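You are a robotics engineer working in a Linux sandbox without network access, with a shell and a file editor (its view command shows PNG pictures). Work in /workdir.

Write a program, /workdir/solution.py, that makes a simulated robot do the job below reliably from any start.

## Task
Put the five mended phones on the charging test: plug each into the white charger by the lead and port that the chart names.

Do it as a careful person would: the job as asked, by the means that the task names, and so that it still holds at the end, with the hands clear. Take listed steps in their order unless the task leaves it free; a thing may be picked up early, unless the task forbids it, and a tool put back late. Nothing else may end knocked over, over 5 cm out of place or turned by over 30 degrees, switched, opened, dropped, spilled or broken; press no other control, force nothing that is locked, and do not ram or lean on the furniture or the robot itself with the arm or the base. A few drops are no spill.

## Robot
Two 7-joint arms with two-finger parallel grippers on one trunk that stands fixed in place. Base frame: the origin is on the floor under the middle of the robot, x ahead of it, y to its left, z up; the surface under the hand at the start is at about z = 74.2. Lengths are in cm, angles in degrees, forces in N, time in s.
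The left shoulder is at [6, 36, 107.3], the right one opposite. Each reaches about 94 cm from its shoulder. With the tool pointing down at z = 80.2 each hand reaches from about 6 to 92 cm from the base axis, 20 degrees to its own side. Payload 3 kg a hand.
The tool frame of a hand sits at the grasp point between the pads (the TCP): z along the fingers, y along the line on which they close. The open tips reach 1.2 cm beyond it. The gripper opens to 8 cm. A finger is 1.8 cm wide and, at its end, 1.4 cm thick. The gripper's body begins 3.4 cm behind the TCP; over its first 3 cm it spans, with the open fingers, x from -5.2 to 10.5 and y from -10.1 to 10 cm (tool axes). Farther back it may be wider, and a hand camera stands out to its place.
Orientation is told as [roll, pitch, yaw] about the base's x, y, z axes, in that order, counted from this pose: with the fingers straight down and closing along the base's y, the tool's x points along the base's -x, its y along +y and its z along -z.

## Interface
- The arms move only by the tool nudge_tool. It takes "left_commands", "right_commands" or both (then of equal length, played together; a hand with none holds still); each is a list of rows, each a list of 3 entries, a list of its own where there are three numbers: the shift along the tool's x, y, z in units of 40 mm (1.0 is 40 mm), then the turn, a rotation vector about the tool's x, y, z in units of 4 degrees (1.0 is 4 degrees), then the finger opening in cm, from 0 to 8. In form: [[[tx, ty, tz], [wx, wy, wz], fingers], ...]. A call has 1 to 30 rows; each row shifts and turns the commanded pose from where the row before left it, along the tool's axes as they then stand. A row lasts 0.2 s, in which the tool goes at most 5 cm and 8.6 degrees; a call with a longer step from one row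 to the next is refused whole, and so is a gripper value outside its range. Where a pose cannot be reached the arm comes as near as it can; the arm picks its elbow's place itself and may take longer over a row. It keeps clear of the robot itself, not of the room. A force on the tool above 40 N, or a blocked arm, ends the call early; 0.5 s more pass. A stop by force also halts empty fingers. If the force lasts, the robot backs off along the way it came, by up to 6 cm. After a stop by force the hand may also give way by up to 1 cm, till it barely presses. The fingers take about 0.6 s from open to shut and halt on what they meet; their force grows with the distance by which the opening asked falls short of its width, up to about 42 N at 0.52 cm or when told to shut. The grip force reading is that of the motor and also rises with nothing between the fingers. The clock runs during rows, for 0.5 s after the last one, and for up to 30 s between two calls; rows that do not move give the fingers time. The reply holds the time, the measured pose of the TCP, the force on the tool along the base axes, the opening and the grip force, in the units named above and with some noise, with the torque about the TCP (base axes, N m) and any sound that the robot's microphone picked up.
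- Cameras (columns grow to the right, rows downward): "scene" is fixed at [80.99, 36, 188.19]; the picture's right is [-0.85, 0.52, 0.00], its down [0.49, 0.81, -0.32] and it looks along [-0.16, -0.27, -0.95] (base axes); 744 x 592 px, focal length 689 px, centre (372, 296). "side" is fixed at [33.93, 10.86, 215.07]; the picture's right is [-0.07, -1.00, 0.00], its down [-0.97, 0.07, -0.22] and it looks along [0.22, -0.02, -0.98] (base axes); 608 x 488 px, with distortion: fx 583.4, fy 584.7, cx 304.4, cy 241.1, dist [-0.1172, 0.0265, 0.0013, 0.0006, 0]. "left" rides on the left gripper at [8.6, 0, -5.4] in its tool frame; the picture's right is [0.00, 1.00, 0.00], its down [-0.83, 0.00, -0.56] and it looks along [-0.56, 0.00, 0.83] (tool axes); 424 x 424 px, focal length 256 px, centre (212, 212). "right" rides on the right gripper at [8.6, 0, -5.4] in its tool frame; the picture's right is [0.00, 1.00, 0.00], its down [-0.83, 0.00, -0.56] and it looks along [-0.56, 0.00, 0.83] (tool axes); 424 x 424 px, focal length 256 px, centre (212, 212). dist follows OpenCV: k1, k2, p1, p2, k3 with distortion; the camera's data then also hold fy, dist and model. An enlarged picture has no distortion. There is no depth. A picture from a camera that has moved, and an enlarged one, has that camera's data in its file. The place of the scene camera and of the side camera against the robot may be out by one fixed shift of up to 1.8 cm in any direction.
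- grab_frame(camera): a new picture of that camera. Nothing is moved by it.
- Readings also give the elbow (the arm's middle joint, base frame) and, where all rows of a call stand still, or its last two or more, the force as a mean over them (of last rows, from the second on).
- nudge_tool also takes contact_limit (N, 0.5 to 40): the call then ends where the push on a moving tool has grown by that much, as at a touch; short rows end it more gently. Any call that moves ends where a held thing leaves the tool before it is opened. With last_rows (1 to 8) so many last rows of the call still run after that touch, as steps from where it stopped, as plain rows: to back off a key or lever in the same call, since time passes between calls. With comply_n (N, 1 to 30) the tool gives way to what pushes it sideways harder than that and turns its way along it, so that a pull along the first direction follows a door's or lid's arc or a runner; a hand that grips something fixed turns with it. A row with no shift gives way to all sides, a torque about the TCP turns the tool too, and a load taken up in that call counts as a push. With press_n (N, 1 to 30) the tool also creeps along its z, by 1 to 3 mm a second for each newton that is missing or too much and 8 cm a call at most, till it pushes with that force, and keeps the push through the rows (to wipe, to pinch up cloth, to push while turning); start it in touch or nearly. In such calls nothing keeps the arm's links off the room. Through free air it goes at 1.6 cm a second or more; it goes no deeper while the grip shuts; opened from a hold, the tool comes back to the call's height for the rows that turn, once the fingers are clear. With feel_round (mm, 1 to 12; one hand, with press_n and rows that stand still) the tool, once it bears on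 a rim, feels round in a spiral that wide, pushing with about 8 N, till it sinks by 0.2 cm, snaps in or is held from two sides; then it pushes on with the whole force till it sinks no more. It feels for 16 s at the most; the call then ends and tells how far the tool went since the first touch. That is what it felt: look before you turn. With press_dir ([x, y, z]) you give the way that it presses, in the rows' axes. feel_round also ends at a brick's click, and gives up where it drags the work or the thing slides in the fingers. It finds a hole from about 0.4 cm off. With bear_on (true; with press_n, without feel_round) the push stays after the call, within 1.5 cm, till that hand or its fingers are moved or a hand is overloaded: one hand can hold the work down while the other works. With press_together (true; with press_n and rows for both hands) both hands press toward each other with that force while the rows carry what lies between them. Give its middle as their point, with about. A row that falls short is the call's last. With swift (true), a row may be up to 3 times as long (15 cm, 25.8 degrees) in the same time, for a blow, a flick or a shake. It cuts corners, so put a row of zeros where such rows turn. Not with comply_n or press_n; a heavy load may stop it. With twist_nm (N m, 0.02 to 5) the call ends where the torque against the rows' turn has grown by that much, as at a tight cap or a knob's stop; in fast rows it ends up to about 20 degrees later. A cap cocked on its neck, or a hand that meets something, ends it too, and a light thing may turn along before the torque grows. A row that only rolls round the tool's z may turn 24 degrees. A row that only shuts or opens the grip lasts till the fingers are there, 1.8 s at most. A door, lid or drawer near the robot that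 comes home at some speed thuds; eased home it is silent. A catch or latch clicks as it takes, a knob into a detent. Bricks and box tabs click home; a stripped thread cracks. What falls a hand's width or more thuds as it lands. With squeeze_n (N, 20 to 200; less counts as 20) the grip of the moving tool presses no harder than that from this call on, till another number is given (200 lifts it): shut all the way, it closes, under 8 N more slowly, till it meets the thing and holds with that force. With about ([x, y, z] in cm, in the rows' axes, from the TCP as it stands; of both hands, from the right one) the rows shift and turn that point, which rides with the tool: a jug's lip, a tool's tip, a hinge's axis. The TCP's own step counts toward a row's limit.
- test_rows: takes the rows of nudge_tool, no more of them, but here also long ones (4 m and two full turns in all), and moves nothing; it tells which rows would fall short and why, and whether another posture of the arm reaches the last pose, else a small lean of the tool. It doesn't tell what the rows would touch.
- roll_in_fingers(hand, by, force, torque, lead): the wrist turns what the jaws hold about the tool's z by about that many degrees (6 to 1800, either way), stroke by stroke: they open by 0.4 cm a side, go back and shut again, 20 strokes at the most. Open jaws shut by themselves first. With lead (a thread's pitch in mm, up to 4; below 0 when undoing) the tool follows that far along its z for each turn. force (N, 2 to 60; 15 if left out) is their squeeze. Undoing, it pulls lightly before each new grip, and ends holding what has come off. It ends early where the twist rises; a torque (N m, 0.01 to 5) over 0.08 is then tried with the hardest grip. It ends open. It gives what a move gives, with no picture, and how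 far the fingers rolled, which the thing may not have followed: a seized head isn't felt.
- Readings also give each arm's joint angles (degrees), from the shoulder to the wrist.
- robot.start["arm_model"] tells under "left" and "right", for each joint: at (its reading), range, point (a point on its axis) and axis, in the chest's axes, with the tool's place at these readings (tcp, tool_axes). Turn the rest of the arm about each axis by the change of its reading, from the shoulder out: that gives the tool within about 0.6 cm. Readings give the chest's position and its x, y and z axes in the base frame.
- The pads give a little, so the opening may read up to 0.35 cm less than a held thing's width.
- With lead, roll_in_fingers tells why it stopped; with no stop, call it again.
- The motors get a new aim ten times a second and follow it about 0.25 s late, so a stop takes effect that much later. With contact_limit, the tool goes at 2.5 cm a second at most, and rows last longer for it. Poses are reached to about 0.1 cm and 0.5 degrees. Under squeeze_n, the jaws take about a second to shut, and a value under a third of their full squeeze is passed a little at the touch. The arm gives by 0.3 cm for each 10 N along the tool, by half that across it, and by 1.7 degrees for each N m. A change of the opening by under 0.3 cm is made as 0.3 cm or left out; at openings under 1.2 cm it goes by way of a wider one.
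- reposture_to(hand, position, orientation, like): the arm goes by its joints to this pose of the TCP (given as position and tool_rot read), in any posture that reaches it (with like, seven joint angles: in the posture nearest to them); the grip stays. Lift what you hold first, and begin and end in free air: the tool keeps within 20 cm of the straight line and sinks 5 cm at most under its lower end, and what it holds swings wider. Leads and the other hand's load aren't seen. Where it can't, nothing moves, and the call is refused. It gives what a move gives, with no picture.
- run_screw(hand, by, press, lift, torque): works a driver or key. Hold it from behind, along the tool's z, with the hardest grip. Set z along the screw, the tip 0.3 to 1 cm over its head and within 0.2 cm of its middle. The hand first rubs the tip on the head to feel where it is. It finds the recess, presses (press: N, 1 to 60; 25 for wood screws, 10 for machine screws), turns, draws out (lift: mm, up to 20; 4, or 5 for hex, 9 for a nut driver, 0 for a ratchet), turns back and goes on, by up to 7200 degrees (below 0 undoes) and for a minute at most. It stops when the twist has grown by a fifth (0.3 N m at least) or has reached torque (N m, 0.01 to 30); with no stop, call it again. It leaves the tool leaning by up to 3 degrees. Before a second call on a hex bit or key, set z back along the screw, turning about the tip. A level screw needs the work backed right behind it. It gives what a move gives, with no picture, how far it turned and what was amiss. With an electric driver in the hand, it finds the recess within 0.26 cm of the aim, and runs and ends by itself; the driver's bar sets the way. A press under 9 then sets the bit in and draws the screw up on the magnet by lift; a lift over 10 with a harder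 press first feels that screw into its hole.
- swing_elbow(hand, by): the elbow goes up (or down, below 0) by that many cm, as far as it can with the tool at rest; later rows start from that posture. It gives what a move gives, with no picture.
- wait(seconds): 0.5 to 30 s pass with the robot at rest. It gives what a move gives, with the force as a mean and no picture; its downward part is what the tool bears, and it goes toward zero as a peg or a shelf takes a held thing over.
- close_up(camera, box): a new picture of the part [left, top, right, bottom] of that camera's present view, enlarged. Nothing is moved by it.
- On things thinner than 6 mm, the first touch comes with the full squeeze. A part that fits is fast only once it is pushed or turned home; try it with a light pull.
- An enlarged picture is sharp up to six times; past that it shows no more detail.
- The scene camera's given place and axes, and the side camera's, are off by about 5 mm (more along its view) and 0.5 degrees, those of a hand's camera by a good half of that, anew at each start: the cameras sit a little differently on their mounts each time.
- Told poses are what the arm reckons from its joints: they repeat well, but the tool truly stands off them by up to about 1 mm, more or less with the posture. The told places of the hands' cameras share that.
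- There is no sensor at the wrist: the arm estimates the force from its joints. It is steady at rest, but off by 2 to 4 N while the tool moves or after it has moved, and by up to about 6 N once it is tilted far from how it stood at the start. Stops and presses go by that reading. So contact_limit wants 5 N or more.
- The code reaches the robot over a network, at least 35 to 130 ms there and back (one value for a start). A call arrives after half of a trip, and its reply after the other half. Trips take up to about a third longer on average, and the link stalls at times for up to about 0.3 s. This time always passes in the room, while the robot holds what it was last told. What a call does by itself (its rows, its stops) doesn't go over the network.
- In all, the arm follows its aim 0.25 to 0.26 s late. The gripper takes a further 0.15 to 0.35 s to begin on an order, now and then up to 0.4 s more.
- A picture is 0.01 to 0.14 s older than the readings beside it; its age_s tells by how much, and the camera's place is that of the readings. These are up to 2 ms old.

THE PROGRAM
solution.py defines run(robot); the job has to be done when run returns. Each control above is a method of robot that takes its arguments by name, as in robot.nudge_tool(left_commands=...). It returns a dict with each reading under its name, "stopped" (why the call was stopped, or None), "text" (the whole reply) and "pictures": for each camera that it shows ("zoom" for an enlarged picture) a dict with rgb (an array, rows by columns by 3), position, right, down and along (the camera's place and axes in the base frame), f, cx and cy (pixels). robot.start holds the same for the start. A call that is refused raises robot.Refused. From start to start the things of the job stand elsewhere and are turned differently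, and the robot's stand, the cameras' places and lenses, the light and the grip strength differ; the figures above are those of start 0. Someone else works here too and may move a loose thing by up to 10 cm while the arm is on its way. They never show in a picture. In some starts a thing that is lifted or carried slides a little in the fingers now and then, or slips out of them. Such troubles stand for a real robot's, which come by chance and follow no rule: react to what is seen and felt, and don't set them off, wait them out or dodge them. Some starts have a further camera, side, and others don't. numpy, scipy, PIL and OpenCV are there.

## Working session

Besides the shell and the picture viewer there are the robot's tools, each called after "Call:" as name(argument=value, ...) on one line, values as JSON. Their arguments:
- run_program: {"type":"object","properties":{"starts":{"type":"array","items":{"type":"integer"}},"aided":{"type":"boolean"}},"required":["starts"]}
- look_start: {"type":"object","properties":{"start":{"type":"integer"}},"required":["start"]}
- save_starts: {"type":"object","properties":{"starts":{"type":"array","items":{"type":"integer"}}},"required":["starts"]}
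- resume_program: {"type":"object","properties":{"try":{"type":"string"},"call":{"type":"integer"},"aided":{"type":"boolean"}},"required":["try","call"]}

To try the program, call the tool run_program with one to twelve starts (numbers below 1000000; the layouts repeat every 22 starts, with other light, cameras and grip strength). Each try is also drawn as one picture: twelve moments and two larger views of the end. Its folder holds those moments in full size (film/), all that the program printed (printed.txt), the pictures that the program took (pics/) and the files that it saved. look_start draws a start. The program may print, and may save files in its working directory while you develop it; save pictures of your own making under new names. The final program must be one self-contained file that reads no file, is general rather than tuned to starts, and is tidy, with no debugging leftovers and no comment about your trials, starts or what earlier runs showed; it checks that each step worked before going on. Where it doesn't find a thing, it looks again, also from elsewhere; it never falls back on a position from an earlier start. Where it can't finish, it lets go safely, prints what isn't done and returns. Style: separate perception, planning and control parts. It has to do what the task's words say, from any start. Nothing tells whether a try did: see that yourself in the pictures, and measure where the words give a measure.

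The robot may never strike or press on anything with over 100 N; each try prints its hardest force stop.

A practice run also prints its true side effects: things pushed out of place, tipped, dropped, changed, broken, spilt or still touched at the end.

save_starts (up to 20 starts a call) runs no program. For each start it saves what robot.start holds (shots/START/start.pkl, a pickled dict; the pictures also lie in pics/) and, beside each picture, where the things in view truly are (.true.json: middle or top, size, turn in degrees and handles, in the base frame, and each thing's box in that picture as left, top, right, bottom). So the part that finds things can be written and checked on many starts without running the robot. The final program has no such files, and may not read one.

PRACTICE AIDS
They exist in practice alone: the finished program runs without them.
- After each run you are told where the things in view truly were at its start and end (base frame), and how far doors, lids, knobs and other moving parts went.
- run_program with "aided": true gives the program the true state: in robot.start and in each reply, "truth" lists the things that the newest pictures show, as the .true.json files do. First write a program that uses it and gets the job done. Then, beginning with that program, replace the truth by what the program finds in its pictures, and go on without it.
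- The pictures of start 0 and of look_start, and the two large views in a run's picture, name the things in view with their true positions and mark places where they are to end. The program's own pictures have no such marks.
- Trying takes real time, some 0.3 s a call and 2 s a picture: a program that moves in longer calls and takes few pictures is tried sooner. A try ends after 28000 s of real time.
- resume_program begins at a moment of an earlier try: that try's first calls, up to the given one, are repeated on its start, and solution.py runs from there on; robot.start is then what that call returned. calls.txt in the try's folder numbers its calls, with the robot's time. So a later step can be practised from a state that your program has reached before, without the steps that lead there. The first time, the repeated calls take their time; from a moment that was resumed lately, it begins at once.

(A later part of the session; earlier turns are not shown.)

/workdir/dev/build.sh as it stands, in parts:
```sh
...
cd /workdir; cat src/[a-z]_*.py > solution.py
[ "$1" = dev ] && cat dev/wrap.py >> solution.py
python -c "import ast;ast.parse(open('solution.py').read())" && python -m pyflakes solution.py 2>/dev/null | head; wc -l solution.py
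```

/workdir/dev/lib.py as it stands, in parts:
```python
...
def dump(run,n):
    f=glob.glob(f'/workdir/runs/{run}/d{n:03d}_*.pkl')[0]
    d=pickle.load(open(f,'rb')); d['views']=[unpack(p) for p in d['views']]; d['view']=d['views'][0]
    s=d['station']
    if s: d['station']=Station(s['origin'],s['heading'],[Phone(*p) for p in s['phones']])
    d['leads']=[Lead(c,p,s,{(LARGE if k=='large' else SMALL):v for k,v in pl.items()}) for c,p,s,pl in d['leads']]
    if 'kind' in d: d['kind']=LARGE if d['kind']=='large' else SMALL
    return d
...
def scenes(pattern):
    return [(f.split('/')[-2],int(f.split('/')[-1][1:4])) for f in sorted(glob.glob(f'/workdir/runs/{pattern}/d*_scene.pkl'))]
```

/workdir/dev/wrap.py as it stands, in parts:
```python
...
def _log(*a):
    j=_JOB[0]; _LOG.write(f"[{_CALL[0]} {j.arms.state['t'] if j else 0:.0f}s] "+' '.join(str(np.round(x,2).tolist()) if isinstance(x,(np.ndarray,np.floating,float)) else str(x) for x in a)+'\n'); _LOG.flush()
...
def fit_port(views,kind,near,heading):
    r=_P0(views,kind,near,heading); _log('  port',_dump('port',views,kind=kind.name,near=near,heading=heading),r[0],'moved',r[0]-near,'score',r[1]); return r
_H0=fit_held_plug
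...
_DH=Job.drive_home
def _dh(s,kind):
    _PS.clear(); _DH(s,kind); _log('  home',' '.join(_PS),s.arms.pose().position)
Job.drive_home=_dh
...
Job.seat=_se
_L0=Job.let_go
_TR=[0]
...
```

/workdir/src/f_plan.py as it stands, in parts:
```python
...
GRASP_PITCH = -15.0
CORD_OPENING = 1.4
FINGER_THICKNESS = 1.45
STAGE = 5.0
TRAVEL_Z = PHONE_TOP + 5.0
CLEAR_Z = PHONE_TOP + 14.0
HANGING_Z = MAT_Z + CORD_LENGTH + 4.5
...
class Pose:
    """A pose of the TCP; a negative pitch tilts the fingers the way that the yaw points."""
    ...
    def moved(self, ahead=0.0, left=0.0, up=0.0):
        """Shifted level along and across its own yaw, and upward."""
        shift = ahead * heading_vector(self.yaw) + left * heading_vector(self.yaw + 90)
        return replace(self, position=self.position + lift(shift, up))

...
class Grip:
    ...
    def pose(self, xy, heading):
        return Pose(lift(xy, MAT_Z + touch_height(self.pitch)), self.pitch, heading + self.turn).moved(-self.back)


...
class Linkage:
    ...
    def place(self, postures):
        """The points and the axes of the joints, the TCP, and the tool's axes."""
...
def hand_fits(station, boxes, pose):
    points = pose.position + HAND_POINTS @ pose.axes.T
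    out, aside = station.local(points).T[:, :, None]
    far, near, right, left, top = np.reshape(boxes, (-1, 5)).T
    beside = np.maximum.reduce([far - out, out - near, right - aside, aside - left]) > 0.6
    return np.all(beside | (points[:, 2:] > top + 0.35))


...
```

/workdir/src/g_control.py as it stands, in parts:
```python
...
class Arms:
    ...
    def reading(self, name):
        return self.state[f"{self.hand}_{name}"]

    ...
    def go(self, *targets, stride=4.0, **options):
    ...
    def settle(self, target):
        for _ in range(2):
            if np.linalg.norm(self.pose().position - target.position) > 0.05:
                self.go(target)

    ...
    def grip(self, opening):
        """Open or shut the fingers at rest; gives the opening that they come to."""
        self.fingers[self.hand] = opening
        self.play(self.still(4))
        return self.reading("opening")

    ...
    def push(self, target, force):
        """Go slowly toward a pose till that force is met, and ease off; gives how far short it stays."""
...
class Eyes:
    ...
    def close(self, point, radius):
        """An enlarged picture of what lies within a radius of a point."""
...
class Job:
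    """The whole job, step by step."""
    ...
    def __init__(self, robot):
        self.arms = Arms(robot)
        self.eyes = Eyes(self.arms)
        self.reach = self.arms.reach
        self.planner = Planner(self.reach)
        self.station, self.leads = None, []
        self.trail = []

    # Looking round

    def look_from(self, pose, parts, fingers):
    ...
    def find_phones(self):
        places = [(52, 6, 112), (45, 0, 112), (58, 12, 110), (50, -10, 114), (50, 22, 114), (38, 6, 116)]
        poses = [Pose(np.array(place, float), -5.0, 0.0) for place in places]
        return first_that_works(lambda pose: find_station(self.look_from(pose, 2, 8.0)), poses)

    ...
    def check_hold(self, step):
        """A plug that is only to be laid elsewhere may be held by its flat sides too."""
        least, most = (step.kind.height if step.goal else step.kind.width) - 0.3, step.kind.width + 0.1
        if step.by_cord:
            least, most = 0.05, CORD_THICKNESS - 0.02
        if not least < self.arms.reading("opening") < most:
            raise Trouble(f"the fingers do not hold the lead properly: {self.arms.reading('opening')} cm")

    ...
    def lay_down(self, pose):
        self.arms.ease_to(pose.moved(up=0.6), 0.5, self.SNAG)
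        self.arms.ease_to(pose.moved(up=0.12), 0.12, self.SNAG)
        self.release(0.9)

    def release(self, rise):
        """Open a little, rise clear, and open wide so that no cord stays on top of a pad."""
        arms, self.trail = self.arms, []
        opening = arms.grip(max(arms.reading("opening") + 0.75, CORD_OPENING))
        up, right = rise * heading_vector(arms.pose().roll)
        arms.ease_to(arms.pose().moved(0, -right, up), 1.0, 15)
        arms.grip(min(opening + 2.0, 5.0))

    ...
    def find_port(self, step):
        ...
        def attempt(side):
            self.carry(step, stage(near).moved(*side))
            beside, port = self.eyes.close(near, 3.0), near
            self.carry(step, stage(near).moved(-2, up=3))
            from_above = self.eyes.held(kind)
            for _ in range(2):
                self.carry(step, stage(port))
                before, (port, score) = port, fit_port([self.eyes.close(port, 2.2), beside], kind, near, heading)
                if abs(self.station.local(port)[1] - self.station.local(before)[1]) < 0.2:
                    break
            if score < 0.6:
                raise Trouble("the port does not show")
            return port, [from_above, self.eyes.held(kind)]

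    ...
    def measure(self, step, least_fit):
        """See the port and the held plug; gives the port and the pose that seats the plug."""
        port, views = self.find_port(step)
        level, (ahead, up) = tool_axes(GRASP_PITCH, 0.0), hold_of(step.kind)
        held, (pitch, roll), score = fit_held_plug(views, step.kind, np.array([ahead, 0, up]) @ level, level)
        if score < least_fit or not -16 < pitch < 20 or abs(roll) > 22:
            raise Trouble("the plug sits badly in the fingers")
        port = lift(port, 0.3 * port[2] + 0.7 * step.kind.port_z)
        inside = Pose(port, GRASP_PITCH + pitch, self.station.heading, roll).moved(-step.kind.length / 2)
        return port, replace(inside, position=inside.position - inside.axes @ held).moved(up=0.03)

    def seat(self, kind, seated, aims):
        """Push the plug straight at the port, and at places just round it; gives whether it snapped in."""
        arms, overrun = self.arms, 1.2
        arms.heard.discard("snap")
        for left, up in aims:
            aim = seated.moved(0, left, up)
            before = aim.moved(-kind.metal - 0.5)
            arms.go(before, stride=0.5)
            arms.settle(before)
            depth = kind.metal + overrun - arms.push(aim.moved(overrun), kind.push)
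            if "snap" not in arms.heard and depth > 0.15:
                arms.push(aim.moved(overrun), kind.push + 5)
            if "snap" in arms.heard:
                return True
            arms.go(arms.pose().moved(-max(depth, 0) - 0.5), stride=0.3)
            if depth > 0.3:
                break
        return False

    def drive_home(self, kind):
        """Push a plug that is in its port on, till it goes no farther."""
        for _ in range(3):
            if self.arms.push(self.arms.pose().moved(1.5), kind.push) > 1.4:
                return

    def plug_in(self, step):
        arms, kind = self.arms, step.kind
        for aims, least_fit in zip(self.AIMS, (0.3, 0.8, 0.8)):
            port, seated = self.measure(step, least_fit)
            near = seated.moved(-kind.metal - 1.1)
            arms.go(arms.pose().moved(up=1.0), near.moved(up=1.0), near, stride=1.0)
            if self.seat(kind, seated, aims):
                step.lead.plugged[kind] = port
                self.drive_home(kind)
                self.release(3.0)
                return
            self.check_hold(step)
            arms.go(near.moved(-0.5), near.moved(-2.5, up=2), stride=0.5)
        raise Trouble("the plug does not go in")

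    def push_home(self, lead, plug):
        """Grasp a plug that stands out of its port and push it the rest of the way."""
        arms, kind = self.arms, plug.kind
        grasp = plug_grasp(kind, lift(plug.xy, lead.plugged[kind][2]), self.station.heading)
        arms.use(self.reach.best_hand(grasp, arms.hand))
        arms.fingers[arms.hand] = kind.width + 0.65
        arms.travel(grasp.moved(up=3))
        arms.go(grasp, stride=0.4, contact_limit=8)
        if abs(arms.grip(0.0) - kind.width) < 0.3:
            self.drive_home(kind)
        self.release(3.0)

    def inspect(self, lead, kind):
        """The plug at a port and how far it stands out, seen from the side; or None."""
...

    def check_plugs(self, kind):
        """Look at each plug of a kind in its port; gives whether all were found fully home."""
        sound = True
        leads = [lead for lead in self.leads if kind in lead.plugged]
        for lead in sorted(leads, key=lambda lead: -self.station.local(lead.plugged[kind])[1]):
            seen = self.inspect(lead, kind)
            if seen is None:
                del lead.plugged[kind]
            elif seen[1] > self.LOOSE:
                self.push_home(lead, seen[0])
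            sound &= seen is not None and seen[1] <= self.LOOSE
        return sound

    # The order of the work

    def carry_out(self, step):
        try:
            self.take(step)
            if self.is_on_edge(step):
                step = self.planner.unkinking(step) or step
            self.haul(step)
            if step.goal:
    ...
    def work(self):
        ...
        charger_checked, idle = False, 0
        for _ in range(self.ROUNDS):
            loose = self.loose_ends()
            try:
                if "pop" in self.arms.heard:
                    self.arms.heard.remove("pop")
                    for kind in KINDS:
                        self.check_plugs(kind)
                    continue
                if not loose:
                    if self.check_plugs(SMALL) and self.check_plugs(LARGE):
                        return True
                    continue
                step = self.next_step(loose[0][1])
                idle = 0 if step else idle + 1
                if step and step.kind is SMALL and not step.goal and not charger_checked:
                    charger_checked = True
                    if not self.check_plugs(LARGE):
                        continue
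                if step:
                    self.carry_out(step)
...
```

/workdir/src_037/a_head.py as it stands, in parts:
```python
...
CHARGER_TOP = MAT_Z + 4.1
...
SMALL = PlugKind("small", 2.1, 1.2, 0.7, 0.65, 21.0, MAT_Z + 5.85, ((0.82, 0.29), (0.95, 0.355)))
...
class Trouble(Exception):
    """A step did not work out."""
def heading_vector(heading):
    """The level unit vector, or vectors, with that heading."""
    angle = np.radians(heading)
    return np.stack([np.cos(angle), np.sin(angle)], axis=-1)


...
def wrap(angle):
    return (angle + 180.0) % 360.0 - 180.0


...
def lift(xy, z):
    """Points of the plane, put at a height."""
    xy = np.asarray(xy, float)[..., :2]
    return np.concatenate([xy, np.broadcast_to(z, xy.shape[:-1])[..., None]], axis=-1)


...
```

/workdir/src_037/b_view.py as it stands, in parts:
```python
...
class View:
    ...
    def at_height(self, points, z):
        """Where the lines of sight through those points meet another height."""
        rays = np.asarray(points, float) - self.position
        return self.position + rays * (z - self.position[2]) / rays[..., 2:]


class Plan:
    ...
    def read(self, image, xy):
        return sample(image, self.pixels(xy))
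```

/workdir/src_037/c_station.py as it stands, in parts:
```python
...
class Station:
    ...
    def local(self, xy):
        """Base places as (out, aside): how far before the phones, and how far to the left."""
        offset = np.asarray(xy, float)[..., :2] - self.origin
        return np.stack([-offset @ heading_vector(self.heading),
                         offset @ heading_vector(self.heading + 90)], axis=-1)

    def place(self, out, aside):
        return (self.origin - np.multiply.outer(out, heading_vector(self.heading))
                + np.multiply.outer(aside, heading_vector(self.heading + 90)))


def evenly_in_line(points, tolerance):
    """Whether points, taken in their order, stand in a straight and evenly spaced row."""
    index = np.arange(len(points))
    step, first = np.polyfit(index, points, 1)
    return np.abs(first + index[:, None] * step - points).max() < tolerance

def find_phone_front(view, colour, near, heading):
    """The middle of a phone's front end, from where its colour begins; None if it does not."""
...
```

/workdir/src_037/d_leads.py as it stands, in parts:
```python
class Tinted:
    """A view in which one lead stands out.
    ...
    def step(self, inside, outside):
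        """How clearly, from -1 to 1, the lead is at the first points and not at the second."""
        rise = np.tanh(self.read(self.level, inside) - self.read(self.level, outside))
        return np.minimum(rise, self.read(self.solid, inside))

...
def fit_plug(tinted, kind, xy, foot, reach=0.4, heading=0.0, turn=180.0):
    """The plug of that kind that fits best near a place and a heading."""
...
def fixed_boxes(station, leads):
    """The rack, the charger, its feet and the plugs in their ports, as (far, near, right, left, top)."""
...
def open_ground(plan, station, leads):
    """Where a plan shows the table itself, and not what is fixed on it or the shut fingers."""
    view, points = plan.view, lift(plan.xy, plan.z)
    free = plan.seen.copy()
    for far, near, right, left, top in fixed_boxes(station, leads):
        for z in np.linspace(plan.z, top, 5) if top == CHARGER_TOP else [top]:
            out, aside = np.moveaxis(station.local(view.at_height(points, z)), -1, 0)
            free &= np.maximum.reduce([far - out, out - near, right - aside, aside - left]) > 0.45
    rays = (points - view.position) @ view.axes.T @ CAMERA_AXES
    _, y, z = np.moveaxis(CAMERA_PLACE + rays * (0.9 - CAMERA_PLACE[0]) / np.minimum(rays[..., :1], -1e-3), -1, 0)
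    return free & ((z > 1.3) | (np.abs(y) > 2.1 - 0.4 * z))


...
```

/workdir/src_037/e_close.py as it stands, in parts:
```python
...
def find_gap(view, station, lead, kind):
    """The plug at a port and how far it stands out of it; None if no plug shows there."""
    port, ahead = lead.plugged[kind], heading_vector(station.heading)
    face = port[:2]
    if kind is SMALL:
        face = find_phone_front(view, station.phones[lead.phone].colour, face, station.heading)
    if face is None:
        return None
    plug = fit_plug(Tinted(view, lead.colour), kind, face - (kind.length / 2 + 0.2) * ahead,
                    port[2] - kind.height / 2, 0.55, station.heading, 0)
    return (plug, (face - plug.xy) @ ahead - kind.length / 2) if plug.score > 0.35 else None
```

```bash
cd /workdir && grep -h -E "  seat " runs/03[0-7]_*/log.txt runs/02[45]_*/log.txt | sed -E 's/^\[[0-9]+ [0-9]+s\] +//' | awk '{ $1=""; print }' | sed -E 's/off \[[^]]*\] pushes//' | awk '{ if (NF>2) print }' | sort | head -70
```

```text
 False  0.07~ 0.01~
 False  1.20 0.86~
 False  1.30 1.29 1.32 1.32 1.16 1.15 1.31 1.31 1.32 1.32
 False  1.31 1.30 1.29 1.30 1.28 1.14 1.29 1.28 1.27 1.27
 False  1.37 1.37
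 False  1.46 1.21
 False  1.78 1.75 1.73 1.69 1.31 1.34 1.30
 False  1.87 1.85 1.82 1.83 1.87 1.87 1.88 1.88
 False  2.02 2.01 2.01 2.01
 False  2.06 2.06 2.10 2.26 2.04
 True  1.37 1.11s
 True  1.46 1.30s
 True  1.47 1.13s
 True  1.55 0.80s
 True  1.61 1.21s
 True  1.62 1.12s
 True  1.63 1.04s
 True  1.65 0.71s~
 True  1.65 1.25s
 True  1.66 1.61 1.63 1.58 1.02s
 True  1.67 1.34s
 True  1.67 1.42 0.85s
 True  1.68 0.89s
 True  1.68 1.25s
 True  1.69 0.98s~
 True  1.69 1.03s
 True  1.70 1.27s
 True  1.71 1.00s
 True  1.71 1.15s
 True  1.73 1.21s~
 True  1.73 1.32s
 True  1.74 1.74 1.49 1.08s
 True  1.76 1.17s
 True  1.76 1.30s
 True  1.76 1.75 1.75 1.74 1.20s
 True  1.83 1.80 1.25s
 True  1.86 1.88 1.32s
 True  1.89 1.88 1.87 1.87 0.98s
 True  1.98 1.43 1.29s
 True  2.03 2.03 1.16s
 True  2.17 2.16 1.36s
```

```bash
cd /workdir && ls runs/037_start73 | grep -v "^d0\|^c0" ; ls runs/037_start73/film; cat runs/037_start73/printed.txt | tail -12; grep -E "^(43[0-9]|44[0-2])[ .:]" runs/037_start73/calls.txt | cut -c1-200; grep -h "thud" runs/0[23]*/log.txt | cut -c1-150 | head -30; grep -l thud runs/0[23]*/log.txt
```

```text
calls.txt
film
film.png
log.txt
printed.txt
solution.py
00_0s.png
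01_47s.png
02_100s.png
03_168s.png
04_247s.png
05_366s.png
06_519s.png
07_720s.png
08_947s.png
09_1184s.png
10_1387s.png
11_1554s.png
Trying again: a move was stopped: stopped in row 18 (left hand): the arm was blocked (forearm on something outside); the commanded pose is now the measured one
Trying again: a move was stopped: stopped in row 27 (left hand): the arm was blocked (forearm on something outside); the commanded pose is now the measured one
Trying again: the port does not show
Trying again: the port does not show
Trying again: the port does not show
Trying again: the port does not show
Stopped: dev abort
Not done: the small plug of the lead for phone 2 from the left.
430 919.8 s close_up
431 925.7 s nudge_tool
432 934.3 s nudge_tool
433 938.1 s nudge_tool
434 939.1 s nudge_tool
435 940.6 s nudge_tool
436 942.1 s nudge_tool
437 943.2 s nudge_tool
438 945.0 s nudge_tool
439 947.4 s nudge_tool
440 948.7 s nudge_tool
441 952.0 s reposture_to
442 953.8 s nudge_tool
[150 234s]    . r {'contact_limit': 8.0} [68.59, -7.04, 99.3] [-0.2, -15.1, 95.0] F [0.7, -0.5, -1.8] 0.0 ['heard: thud', 'stopped in row 27 (right ha
[379 868s]    . r {} [38.33, 8.07, 85.4] [0.0, 0.0, -55.0] F [-0.8, -1.7, 2.0] 1.37 ['heard: thud']
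[842 1619s]    . l {} [49.04, -7.66, 94.53] [0.0, 0.1, -79.6] F [-0.2, 0.5, -2.7] 2.41 ['heard: thud']
[957 1725s]   swing left [18.0, 27.0, 19.0, 75.0, 5.0, 97.0, 37.0] 0.04 ['heard: thud']
[190 1788s]   swing right [-20.0, -40.0, 0.0, 108.0, 0.0, 112.0, -20.0] 0.12 ['heard: thud']
[374 856s]    . l {} [47.71, -15.83, 94.46] [0.0, -15.0, 0.3] F [0.2, -0.3, 0.0] 3.43 ['heard: thud']
[440 947s]    . r {} [42.33, 6.46, 94.47] [0.4, -14.9, 125.2] F [1.1, 0.1, -1.1] 3.79 ['heard: thud']
runs/020_start27/log.txt
runs/024_start25/log.txt
runs/024_start57/log.txt
runs/034_start57/log.txt
runs/037_start69/log.txt
runs/037_start73/log.txt
```

```bash
cd /workdir && grep -B14 -A3 thud runs/037_start69/log.txt | grep -v SCENE | cut -c1-220; python -c "
from PIL import Image; i=Image.open('runs/037_start73/film/08_947s.png'); print(i.size)"
```

```text
[310 677s] STEP red large left cost 18.65 cord 0.0 at [15.35, 15.25] pitch/turn/head -15.0 0.0 4 goal None way [([21.0, 17.0], -98), ([23.0, 3.0], -63)]
[312 686s]   aim d022 err [0.15, 0.08] 1 z 74.6 tilt 90
[316 694s]   grip 1.52 32.2
[321 715s]   reposture True left [48.29, 14.88, 114.12] -32 room 3.42 10.01 moved 0.05
[331 744s]   port d023 [60.6, -4.59, 76.44] moved [0.1, -0.19, 0.04] score 1.0
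[332 744s]   held d024 [-0.0, -0.01] up 1.0 roll 0.0 score 0.99 true [-0.14, 0.01] up 2
[336 754s]   seat True off [0.05, -0.04, -0.1] pushes 1.15s
[337 758s]   home 1.49s [59.07, -4.65, 77.42]
[353 768s] STEP green large left cost 33.54 cord 2.0 at [3.46, 25.61] pitch/turn/head -15.0 0.0 -112 goal ([18.5, -15.0], 0) way [([37.0, -11.0], -75), ([33.0, -24.0], -20)]
[356 779s]   aim d026
[359 786s]   sink 0.08
[360 787s]   grip 0.2 31.6
[374 856s]    . l {} [47.71, -15.83, 94.46] [0.0, -15.0, 0.3] F [0.2, -0.3, 0.0] 3.43 ['heard: thud']
[386 861s] STEP green large right cost 20.63 cord 0.0 at [14.83, -15.44] pitch/turn/head -15.0 0.0 53 goal None way [([34.0, 4.0], -32), ([23.0, -3.0], -2)]
[390 875s]   aim d028 err [0.01, -0.11] -1 z 74.8 tilt 77
(640, 400)
```

View /workdir/runs/037_start73/film/08_947s.png

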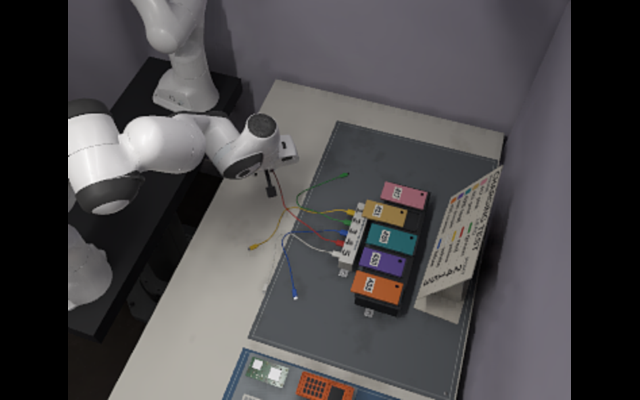

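```bash
cd /workdir && cat > dev/t15.py <<'E'
exec(open('/workdir/dev/lib.py').read())
from multiprocessing import Pool
def one(a):
    d=dump(*a); st=d['station']; o=[]
    for l in sorted(d['leads'],key=lambda l:l.phone):
        p=st.phones[l.phone]; f=find_phone_front(d['view'],p.colour,p.front,st.heading)
        o.append(np.nan if f is None else st.local(f)[0])
    return a,o
R=Pool(4).map(one,scenes(sys.argv[1]))
import collections
by=collections.defaultdict(list)
for (run,n),o in R: by[run].append(o)
for run,o in by.items():
    o=np.array(o); print(run,len(o),'nan',np.isnan(o).sum(0),'min',np.nanmin(o,0).round(1),'max',np.nanmax(o,0).round(1))
E
OMP_NUM_THREADS=1 python dev/t15.py '037_*' 2>&1 | tail -12; nproc
```

```text
/workdir/dev/t15.py:14: RuntimeWarning: All-NaN slice encountered
  o=np.array(o); print(run,len(o),'nan',np.isnan(o).sum(0),'min',np.nanmin(o,0).round(1),'max',np.nanmax(o,0).round(1))
037_start66 13 nan [ 0 13 13 13  0] min [-0.3  nan  nan  nan -0.4] max [-0.3  nan  nan  nan -0.3]
037_start67 10 nan [ 0 10 10 10  0] min [ 0.8  nan  nan  nan -0.3] max [ 0.9  nan  nan  nan -0.2]
037_start69 23 nan [ 1 12 20 14  2] min [-0.4 -0.5 -0.4 -0.4 -0.3] max [-0.1 -0.   0.   0.1  0.1]
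037_start71 11 nan [ 0 11 11  0  0] min [-0.2  nan  nan -0.5 -0.6] max [-0.1  nan  nan -0.5 -0.6]
037_start73 18 nan [ 0 18 18 18  0] min [-0.4  nan  nan  nan -0.3] max [-0.1  nan  nan  nan -0.1]
037_start75 11 nan [ 0 11 11 10  0] min [-0.2  nan  nan -0.1 -0.4] max [-0.1  nan  nan -0.1 -0.1]
037_start77 24 nan [ 1  8 22 14 12] min [-0.5 -0.2 -0.1 -0.2 -0.2] max [-0.1 -0.1 -0.1 -0.  -0. ]
037_start79 11 nan [ 0 10 11  3  0] min [-0.1  0.   nan -0.1 -0.2] max [ 0.1  0.   nan -0.1 -0.1]
037_start80 14 nan [ 0  5 14 14  0] min [-0.5 -0.2  nan  nan -0.4] max [-0.1 -0.1  nan  nan -0.1]
037_start81 15 nan [ 0 15 15 14  0] min [-0.7  nan  nan -0.2 -0.7] max [-0.2  nan  nan -0.2 -0.2]
2
```

```bash
cd /workdir && cp -r src src_040 && python - <<'E'
import re
def sub(path,old,new,count=1):
    s=open(path).read(); assert s.count(old)>=1,(path,old); assert count!=1 or s.count(old)==1,(path,old,s.count(old)); open(path,'w').write(s.replace(old,new))
# --- station.gaps
sub('src/c_station.py','''                + np.multiply.outer(aside, heading_vector(self.heading + 90)))
''','''                + np.multiply.outer(aside, heading_vector(self.heading + 90)))

    def gaps(self, boxes, points):
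        """How far each point keeps beside each box (far, near, right, left, top); below 0 over it."""
        out, aside = np.moveaxis(self.local(points), -1, 0)[..., None]
        far, near, right, left, _ = np.reshape(boxes, (-1, 5)).T
        return np.maximum.reduce([far - out, out - near, right - aside, aside - left])
''')
sub('src/d_leads.py','''    for far, near, right, left, top in fixed_boxes(station, leads):
        for z in np.linspace(plan.z, top, 5) if top == CHARGER_TOP else [top]:
            out, aside = np.moveaxis(station.local(view.at_height(points, z)), -1, 0)
            free &= np.maximum.reduce([far - out, out - near, right - aside, aside - left]) > 0.45
''','''    for box in fixed_boxes(station, leads):
        for z in np.linspace(plan.z, CHARGER_TOP, 5) if box[-1] == CHARGER_TOP else box[-1:]:
            free &= station.gaps(box, view.at_height(points, z))[..., 0] > 0.45
''')
sub('src/f_plan.py','''    out, aside = station.local(points).T[:, :, None]
    far, near, right, left, top = np.reshape(boxes, (-1, 5)).T
    beside = np.maximum.reduce([far - out, out - near, right - aside, aside - left]) > 0.6
    return np.all(beside | (points[:, 2:] > top + 0.35))
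''','''    tops = np.reshape(boxes, (-1, 5))[:, -1]
    return np.all((station.gaps(boxes, points) > 0.6) | (points[:, 2:] > tops + 0.35))


def widest_opening(station, leads, pose):
    """How far fingers that are down at the table can open without meeting what is fixed on it."""
    room = station.gaps(fixed_boxes(station, leads), pose.position).min()
    return float(np.clip(2 * (room - FINGER_THICKNESS - 0.7), 3.4, 7.5))
''')
sub('src/f_plan.py','STAGE = 5.0\n','STAGE = 5.0\nSTANDOFF = 2.6\n')
sub('src/e_close.py','''    """The plug at a port and how far it stands out of it; None if no plug shows there."""
    port, ahead = lead.plugged[kind], heading_vector(station.heading)
    face = port[:2]
    if kind is SMALL:
        face = find_phone_front(view, station.phones[lead.phone].colour, face, station.heading)
    if face is None:
        return None
    plug = fit_plug(Tinted(view, lead.colour), kind, face - (kind.length / 2 + 0.2) * ahead,
                    port[2] - kind.height / 2, 0.55, station.heading, 0)
    return (plug, (face - plug.xy) @ ahead - kind.length / 2) if plug.score > 0.35 else None
''','''    """The plug at a port and how far it stands out, or draws its phone out; None if no plug shows there."""
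    port, ahead = lead.plugged[kind], heading_vector(station.heading)
    face, drawn = port[:2], -np.inf
    if kind is SMALL:
        face = find_phone_front(view, station.phones[lead.phone].colour, face, station.heading)
        if face is None:
            return None
        drawn = station.local(face)[0] - 0.8
    plug = fit_plug(Tinted(view, lead.colour), kind, face - (kind.length / 2 + 0.2) * ahead,
                    port[2] - kind.height / 2, 0.55, station.heading, 0)
    return (plug, max((face - plug.xy) @ ahead - kind.length / 2, drawn)) if plug.score > 0.35 else None
''')
g='src/g_control.py'
sub(g,'''        self.release(0.9)

    def release(self, rise):
        """Open a little, rise clear, and open wide so that no cord stays on top of a pad."""''','''        self.release(0.9, widest_opening(self.station, self.leads, pose))

    def release(self, rise, wide=4.4):
        """Open a little, rise clear, and open wide so that no cord stays on top of a pad."""''')
sub(g,'''        opening = arms.grip(max(arms.reading("opening") + 0.75, CORD_OPENING))
''','''        arms.grip(max(arms.reading("opening") + 0.75, CORD_OPENING))
''')
sub(g,'arms.grip(min(opening + 2.0, 5.0))','arms.grip(wide)')
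sub(g,'''        self.trail = []

    # Looking round''','''        self.trail = []
        self.port_missed = False

    # Looking round''')
sub(g,'''            if score < 0.6:
                raise Trouble("the port does not show")
''','''            self.port_missed = score < 0.6
            if self.port_missed:
                raise Trouble("the port does not show")
''')
s=open(g).read()
a=s.index('        port = lift(port, 0.3 * port[2]'); b=s.index('    def push_home(self')
s=s[:a]+'''        inside = Pose(port, GRASP_PITCH + pitch, self.station.heading, roll).moved(-step.kind.length / 2)
        return port, replace(inside, position=inside.position - inside.axes @ held).moved(up=0.03)

    def sight(self, kind, port):
        """The place of a port as it shows from just before it, over the held plug; None if it is hidden."""
        seen, score = fit_port([self.eyes.close(port, 2.0)], kind, port, self.station.heading)
        return seen if score > 0.6 and np.linalg.norm(seen - port) < 0.45 else None

    def seat(self, kind, seated, aims):
        """Push the plug straight at the port, and at places just round it; gives whether it got in."""
        arms, overrun = self.arms, 1.2
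        arms.heard.discard("snap")
        for left, up in aims:
            aim = seated.moved(0, left, up)
            before = aim.moved(-kind.metal - 0.5)
            arms.go(before, stride=0.5)
            arms.settle(before)
            for force in (kind.push, kind.push + 5):
                depth = kind.metal + overrun - arms.push(aim.moved(overrun), force)
                if "snap" in arms.heard or depth < 0.15:
                    break
            if "snap" in arms.heard or depth > 0.33:
                return True
            arms.go(arms.pose().moved(-max(depth, 0) - 0.5), stride=0.3)
        return False

    def drive_home(self, force):
        """Push a plug that is in its port on, till it goes no farther."""
        for _ in range(4):
            if self.arms.push(self.arms.pose().moved(1.5), force) > 1.4:
                return

    def sticks(self, kind, port):
        """Whether a plug that has not snapped is in its port: its phone then follows it, and is pushed back."""
        self.arms.go(self.arms.pose().moved(-STANDOFF), stride=0.3)
        hidden = self.sight(kind, port) is None
        if hidden:
            self.drive_home(kind.push)
        return hidden

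    def insert(self, step, aims, least_fit):
        """One go at the port; gives the port's place if the plug is in it."""
        arms, kind = self.arms, step.kind
        port, seated = self.measure(step, least_fit)
        near = seated.moved(-STANDOFF)
        arms.go(arms.pose().moved(up=1.0), near.moved(up=1.0), near, stride=1.0)
        seen = self.sight(kind, port)
        if seen is not None:
            port, seated = seen, replace(seated, position=seated.position + seen - port)
        if self.seat(kind, seated, aims):
            self.drive_home(kind.push)
            if kind is SMALL and self.station.local(port)[0] > 0.4:
                port = lift(self.station.place(-0.2, self.station.local(port)[1]), port[2])
                self.station.phones[step.lead.phone].front = port[:2]
            if "snap" in arms.heard or self.sticks(kind, port):
                return port
        self.check_hold(step)
        arms.go(near, near.moved(-2.0, up=2), stride=0.5)
        return None

    def plug_in(self, step):
        for aims, least_fit in zip(self.AIMS, (0.3, 0.8, 0.8)):
            port = self.insert(step, aims, least_fit)
            if port is not None:
                step.lead.plugged[step.kind] = port
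                self.release(3.0)
                if "snap" not in self.arms.heard:
                    self.check_plug(step.lead, step.kind, -np.inf)
                return
        raise Trouble("the plug does not go in")

'''+s[b:]
open(g,'w').write(s)
sub(g,'''            self.drive_home(kind)
        self.release(3.0)''','''            self.drive_home(kind.push + 5)
        self.release(3.0)''')
s=open(g).read()
a=s.index('    def check_plugs(self'); b=s.index('    # The order of the work')
s=s[:a]+'''    def check_plug(self, lead, kind, allowed):
        """Look at a plug in its port, and push it home if it stands out too far; gives whether all was well."""
        seen = self.inspect(lead, kind)
        if seen is None:
            del lead.plugged[kind]
        elif seen[1] > allowed:
            self.push_home(lead, seen[0])
        return seen is not None and seen[1] <= allowed

    def check_plugs(self, kind):
        leads = [lead for lead in self.leads if kind in lead.plugged]
        leads.sort(key=lambda lead: -self.station.local(lead.plugged[kind])[1])
        return all([self.check_plug(lead, kind, self.LOOSE) for lead in leads])

'''+s[b:]
open(g,'w').write(s)
sub(g,'''                    continue
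                if not loose:''','''                    continue
                if self.port_missed:
                    self.port_missed = False
                    self.station.phones = self.find_phones().phones
                if not loose:''')
# wrapper
w='dev/wrap.py'
sub(w,'''def _dh(s,kind):
    _PS.clear(); _DH(s,kind);''','''def _dh(s,force):
    _PS.clear(); _DH(s,force);''')
sub(w,"r[0],'moved',r[0]-near,'score',r[1]); return r","r[0],'moved' if len(views)>1 else 'sight',r[0]-near,'score',round(float(r[1]),2)); return r")
sub(w,"_L0=Job.let_go","""_SK=Job.sticks
def _sk(s,kind,port):
    r=_SK(s,kind,port); _log('STEP STICKS',r); return r
Job.sticks=_sk
_L0=Job.let_go""")
E
grep -n "READY\|port_z" src/*.py; dev/build.sh dev
```

```text
src/a_head.py:51:    port_z: float
src/c_station.py:152:    return [glyph(blob) for blob in signs], lift(ports, LARGE.port_z)
src/d_leads.py:187:        return self.socket if kind is LARGE else lift(station.phones[self.phone].front, SMALL.port_z)
src/f_plan.py:44:READY = {"left": Pose(np.array([35.0, 30.0, 102.0]), 0.0, 0.0),
src/g_control.py:222:            self.arms.travel(replace(READY[hand], pitch=pitch))
2156 solution.py
```

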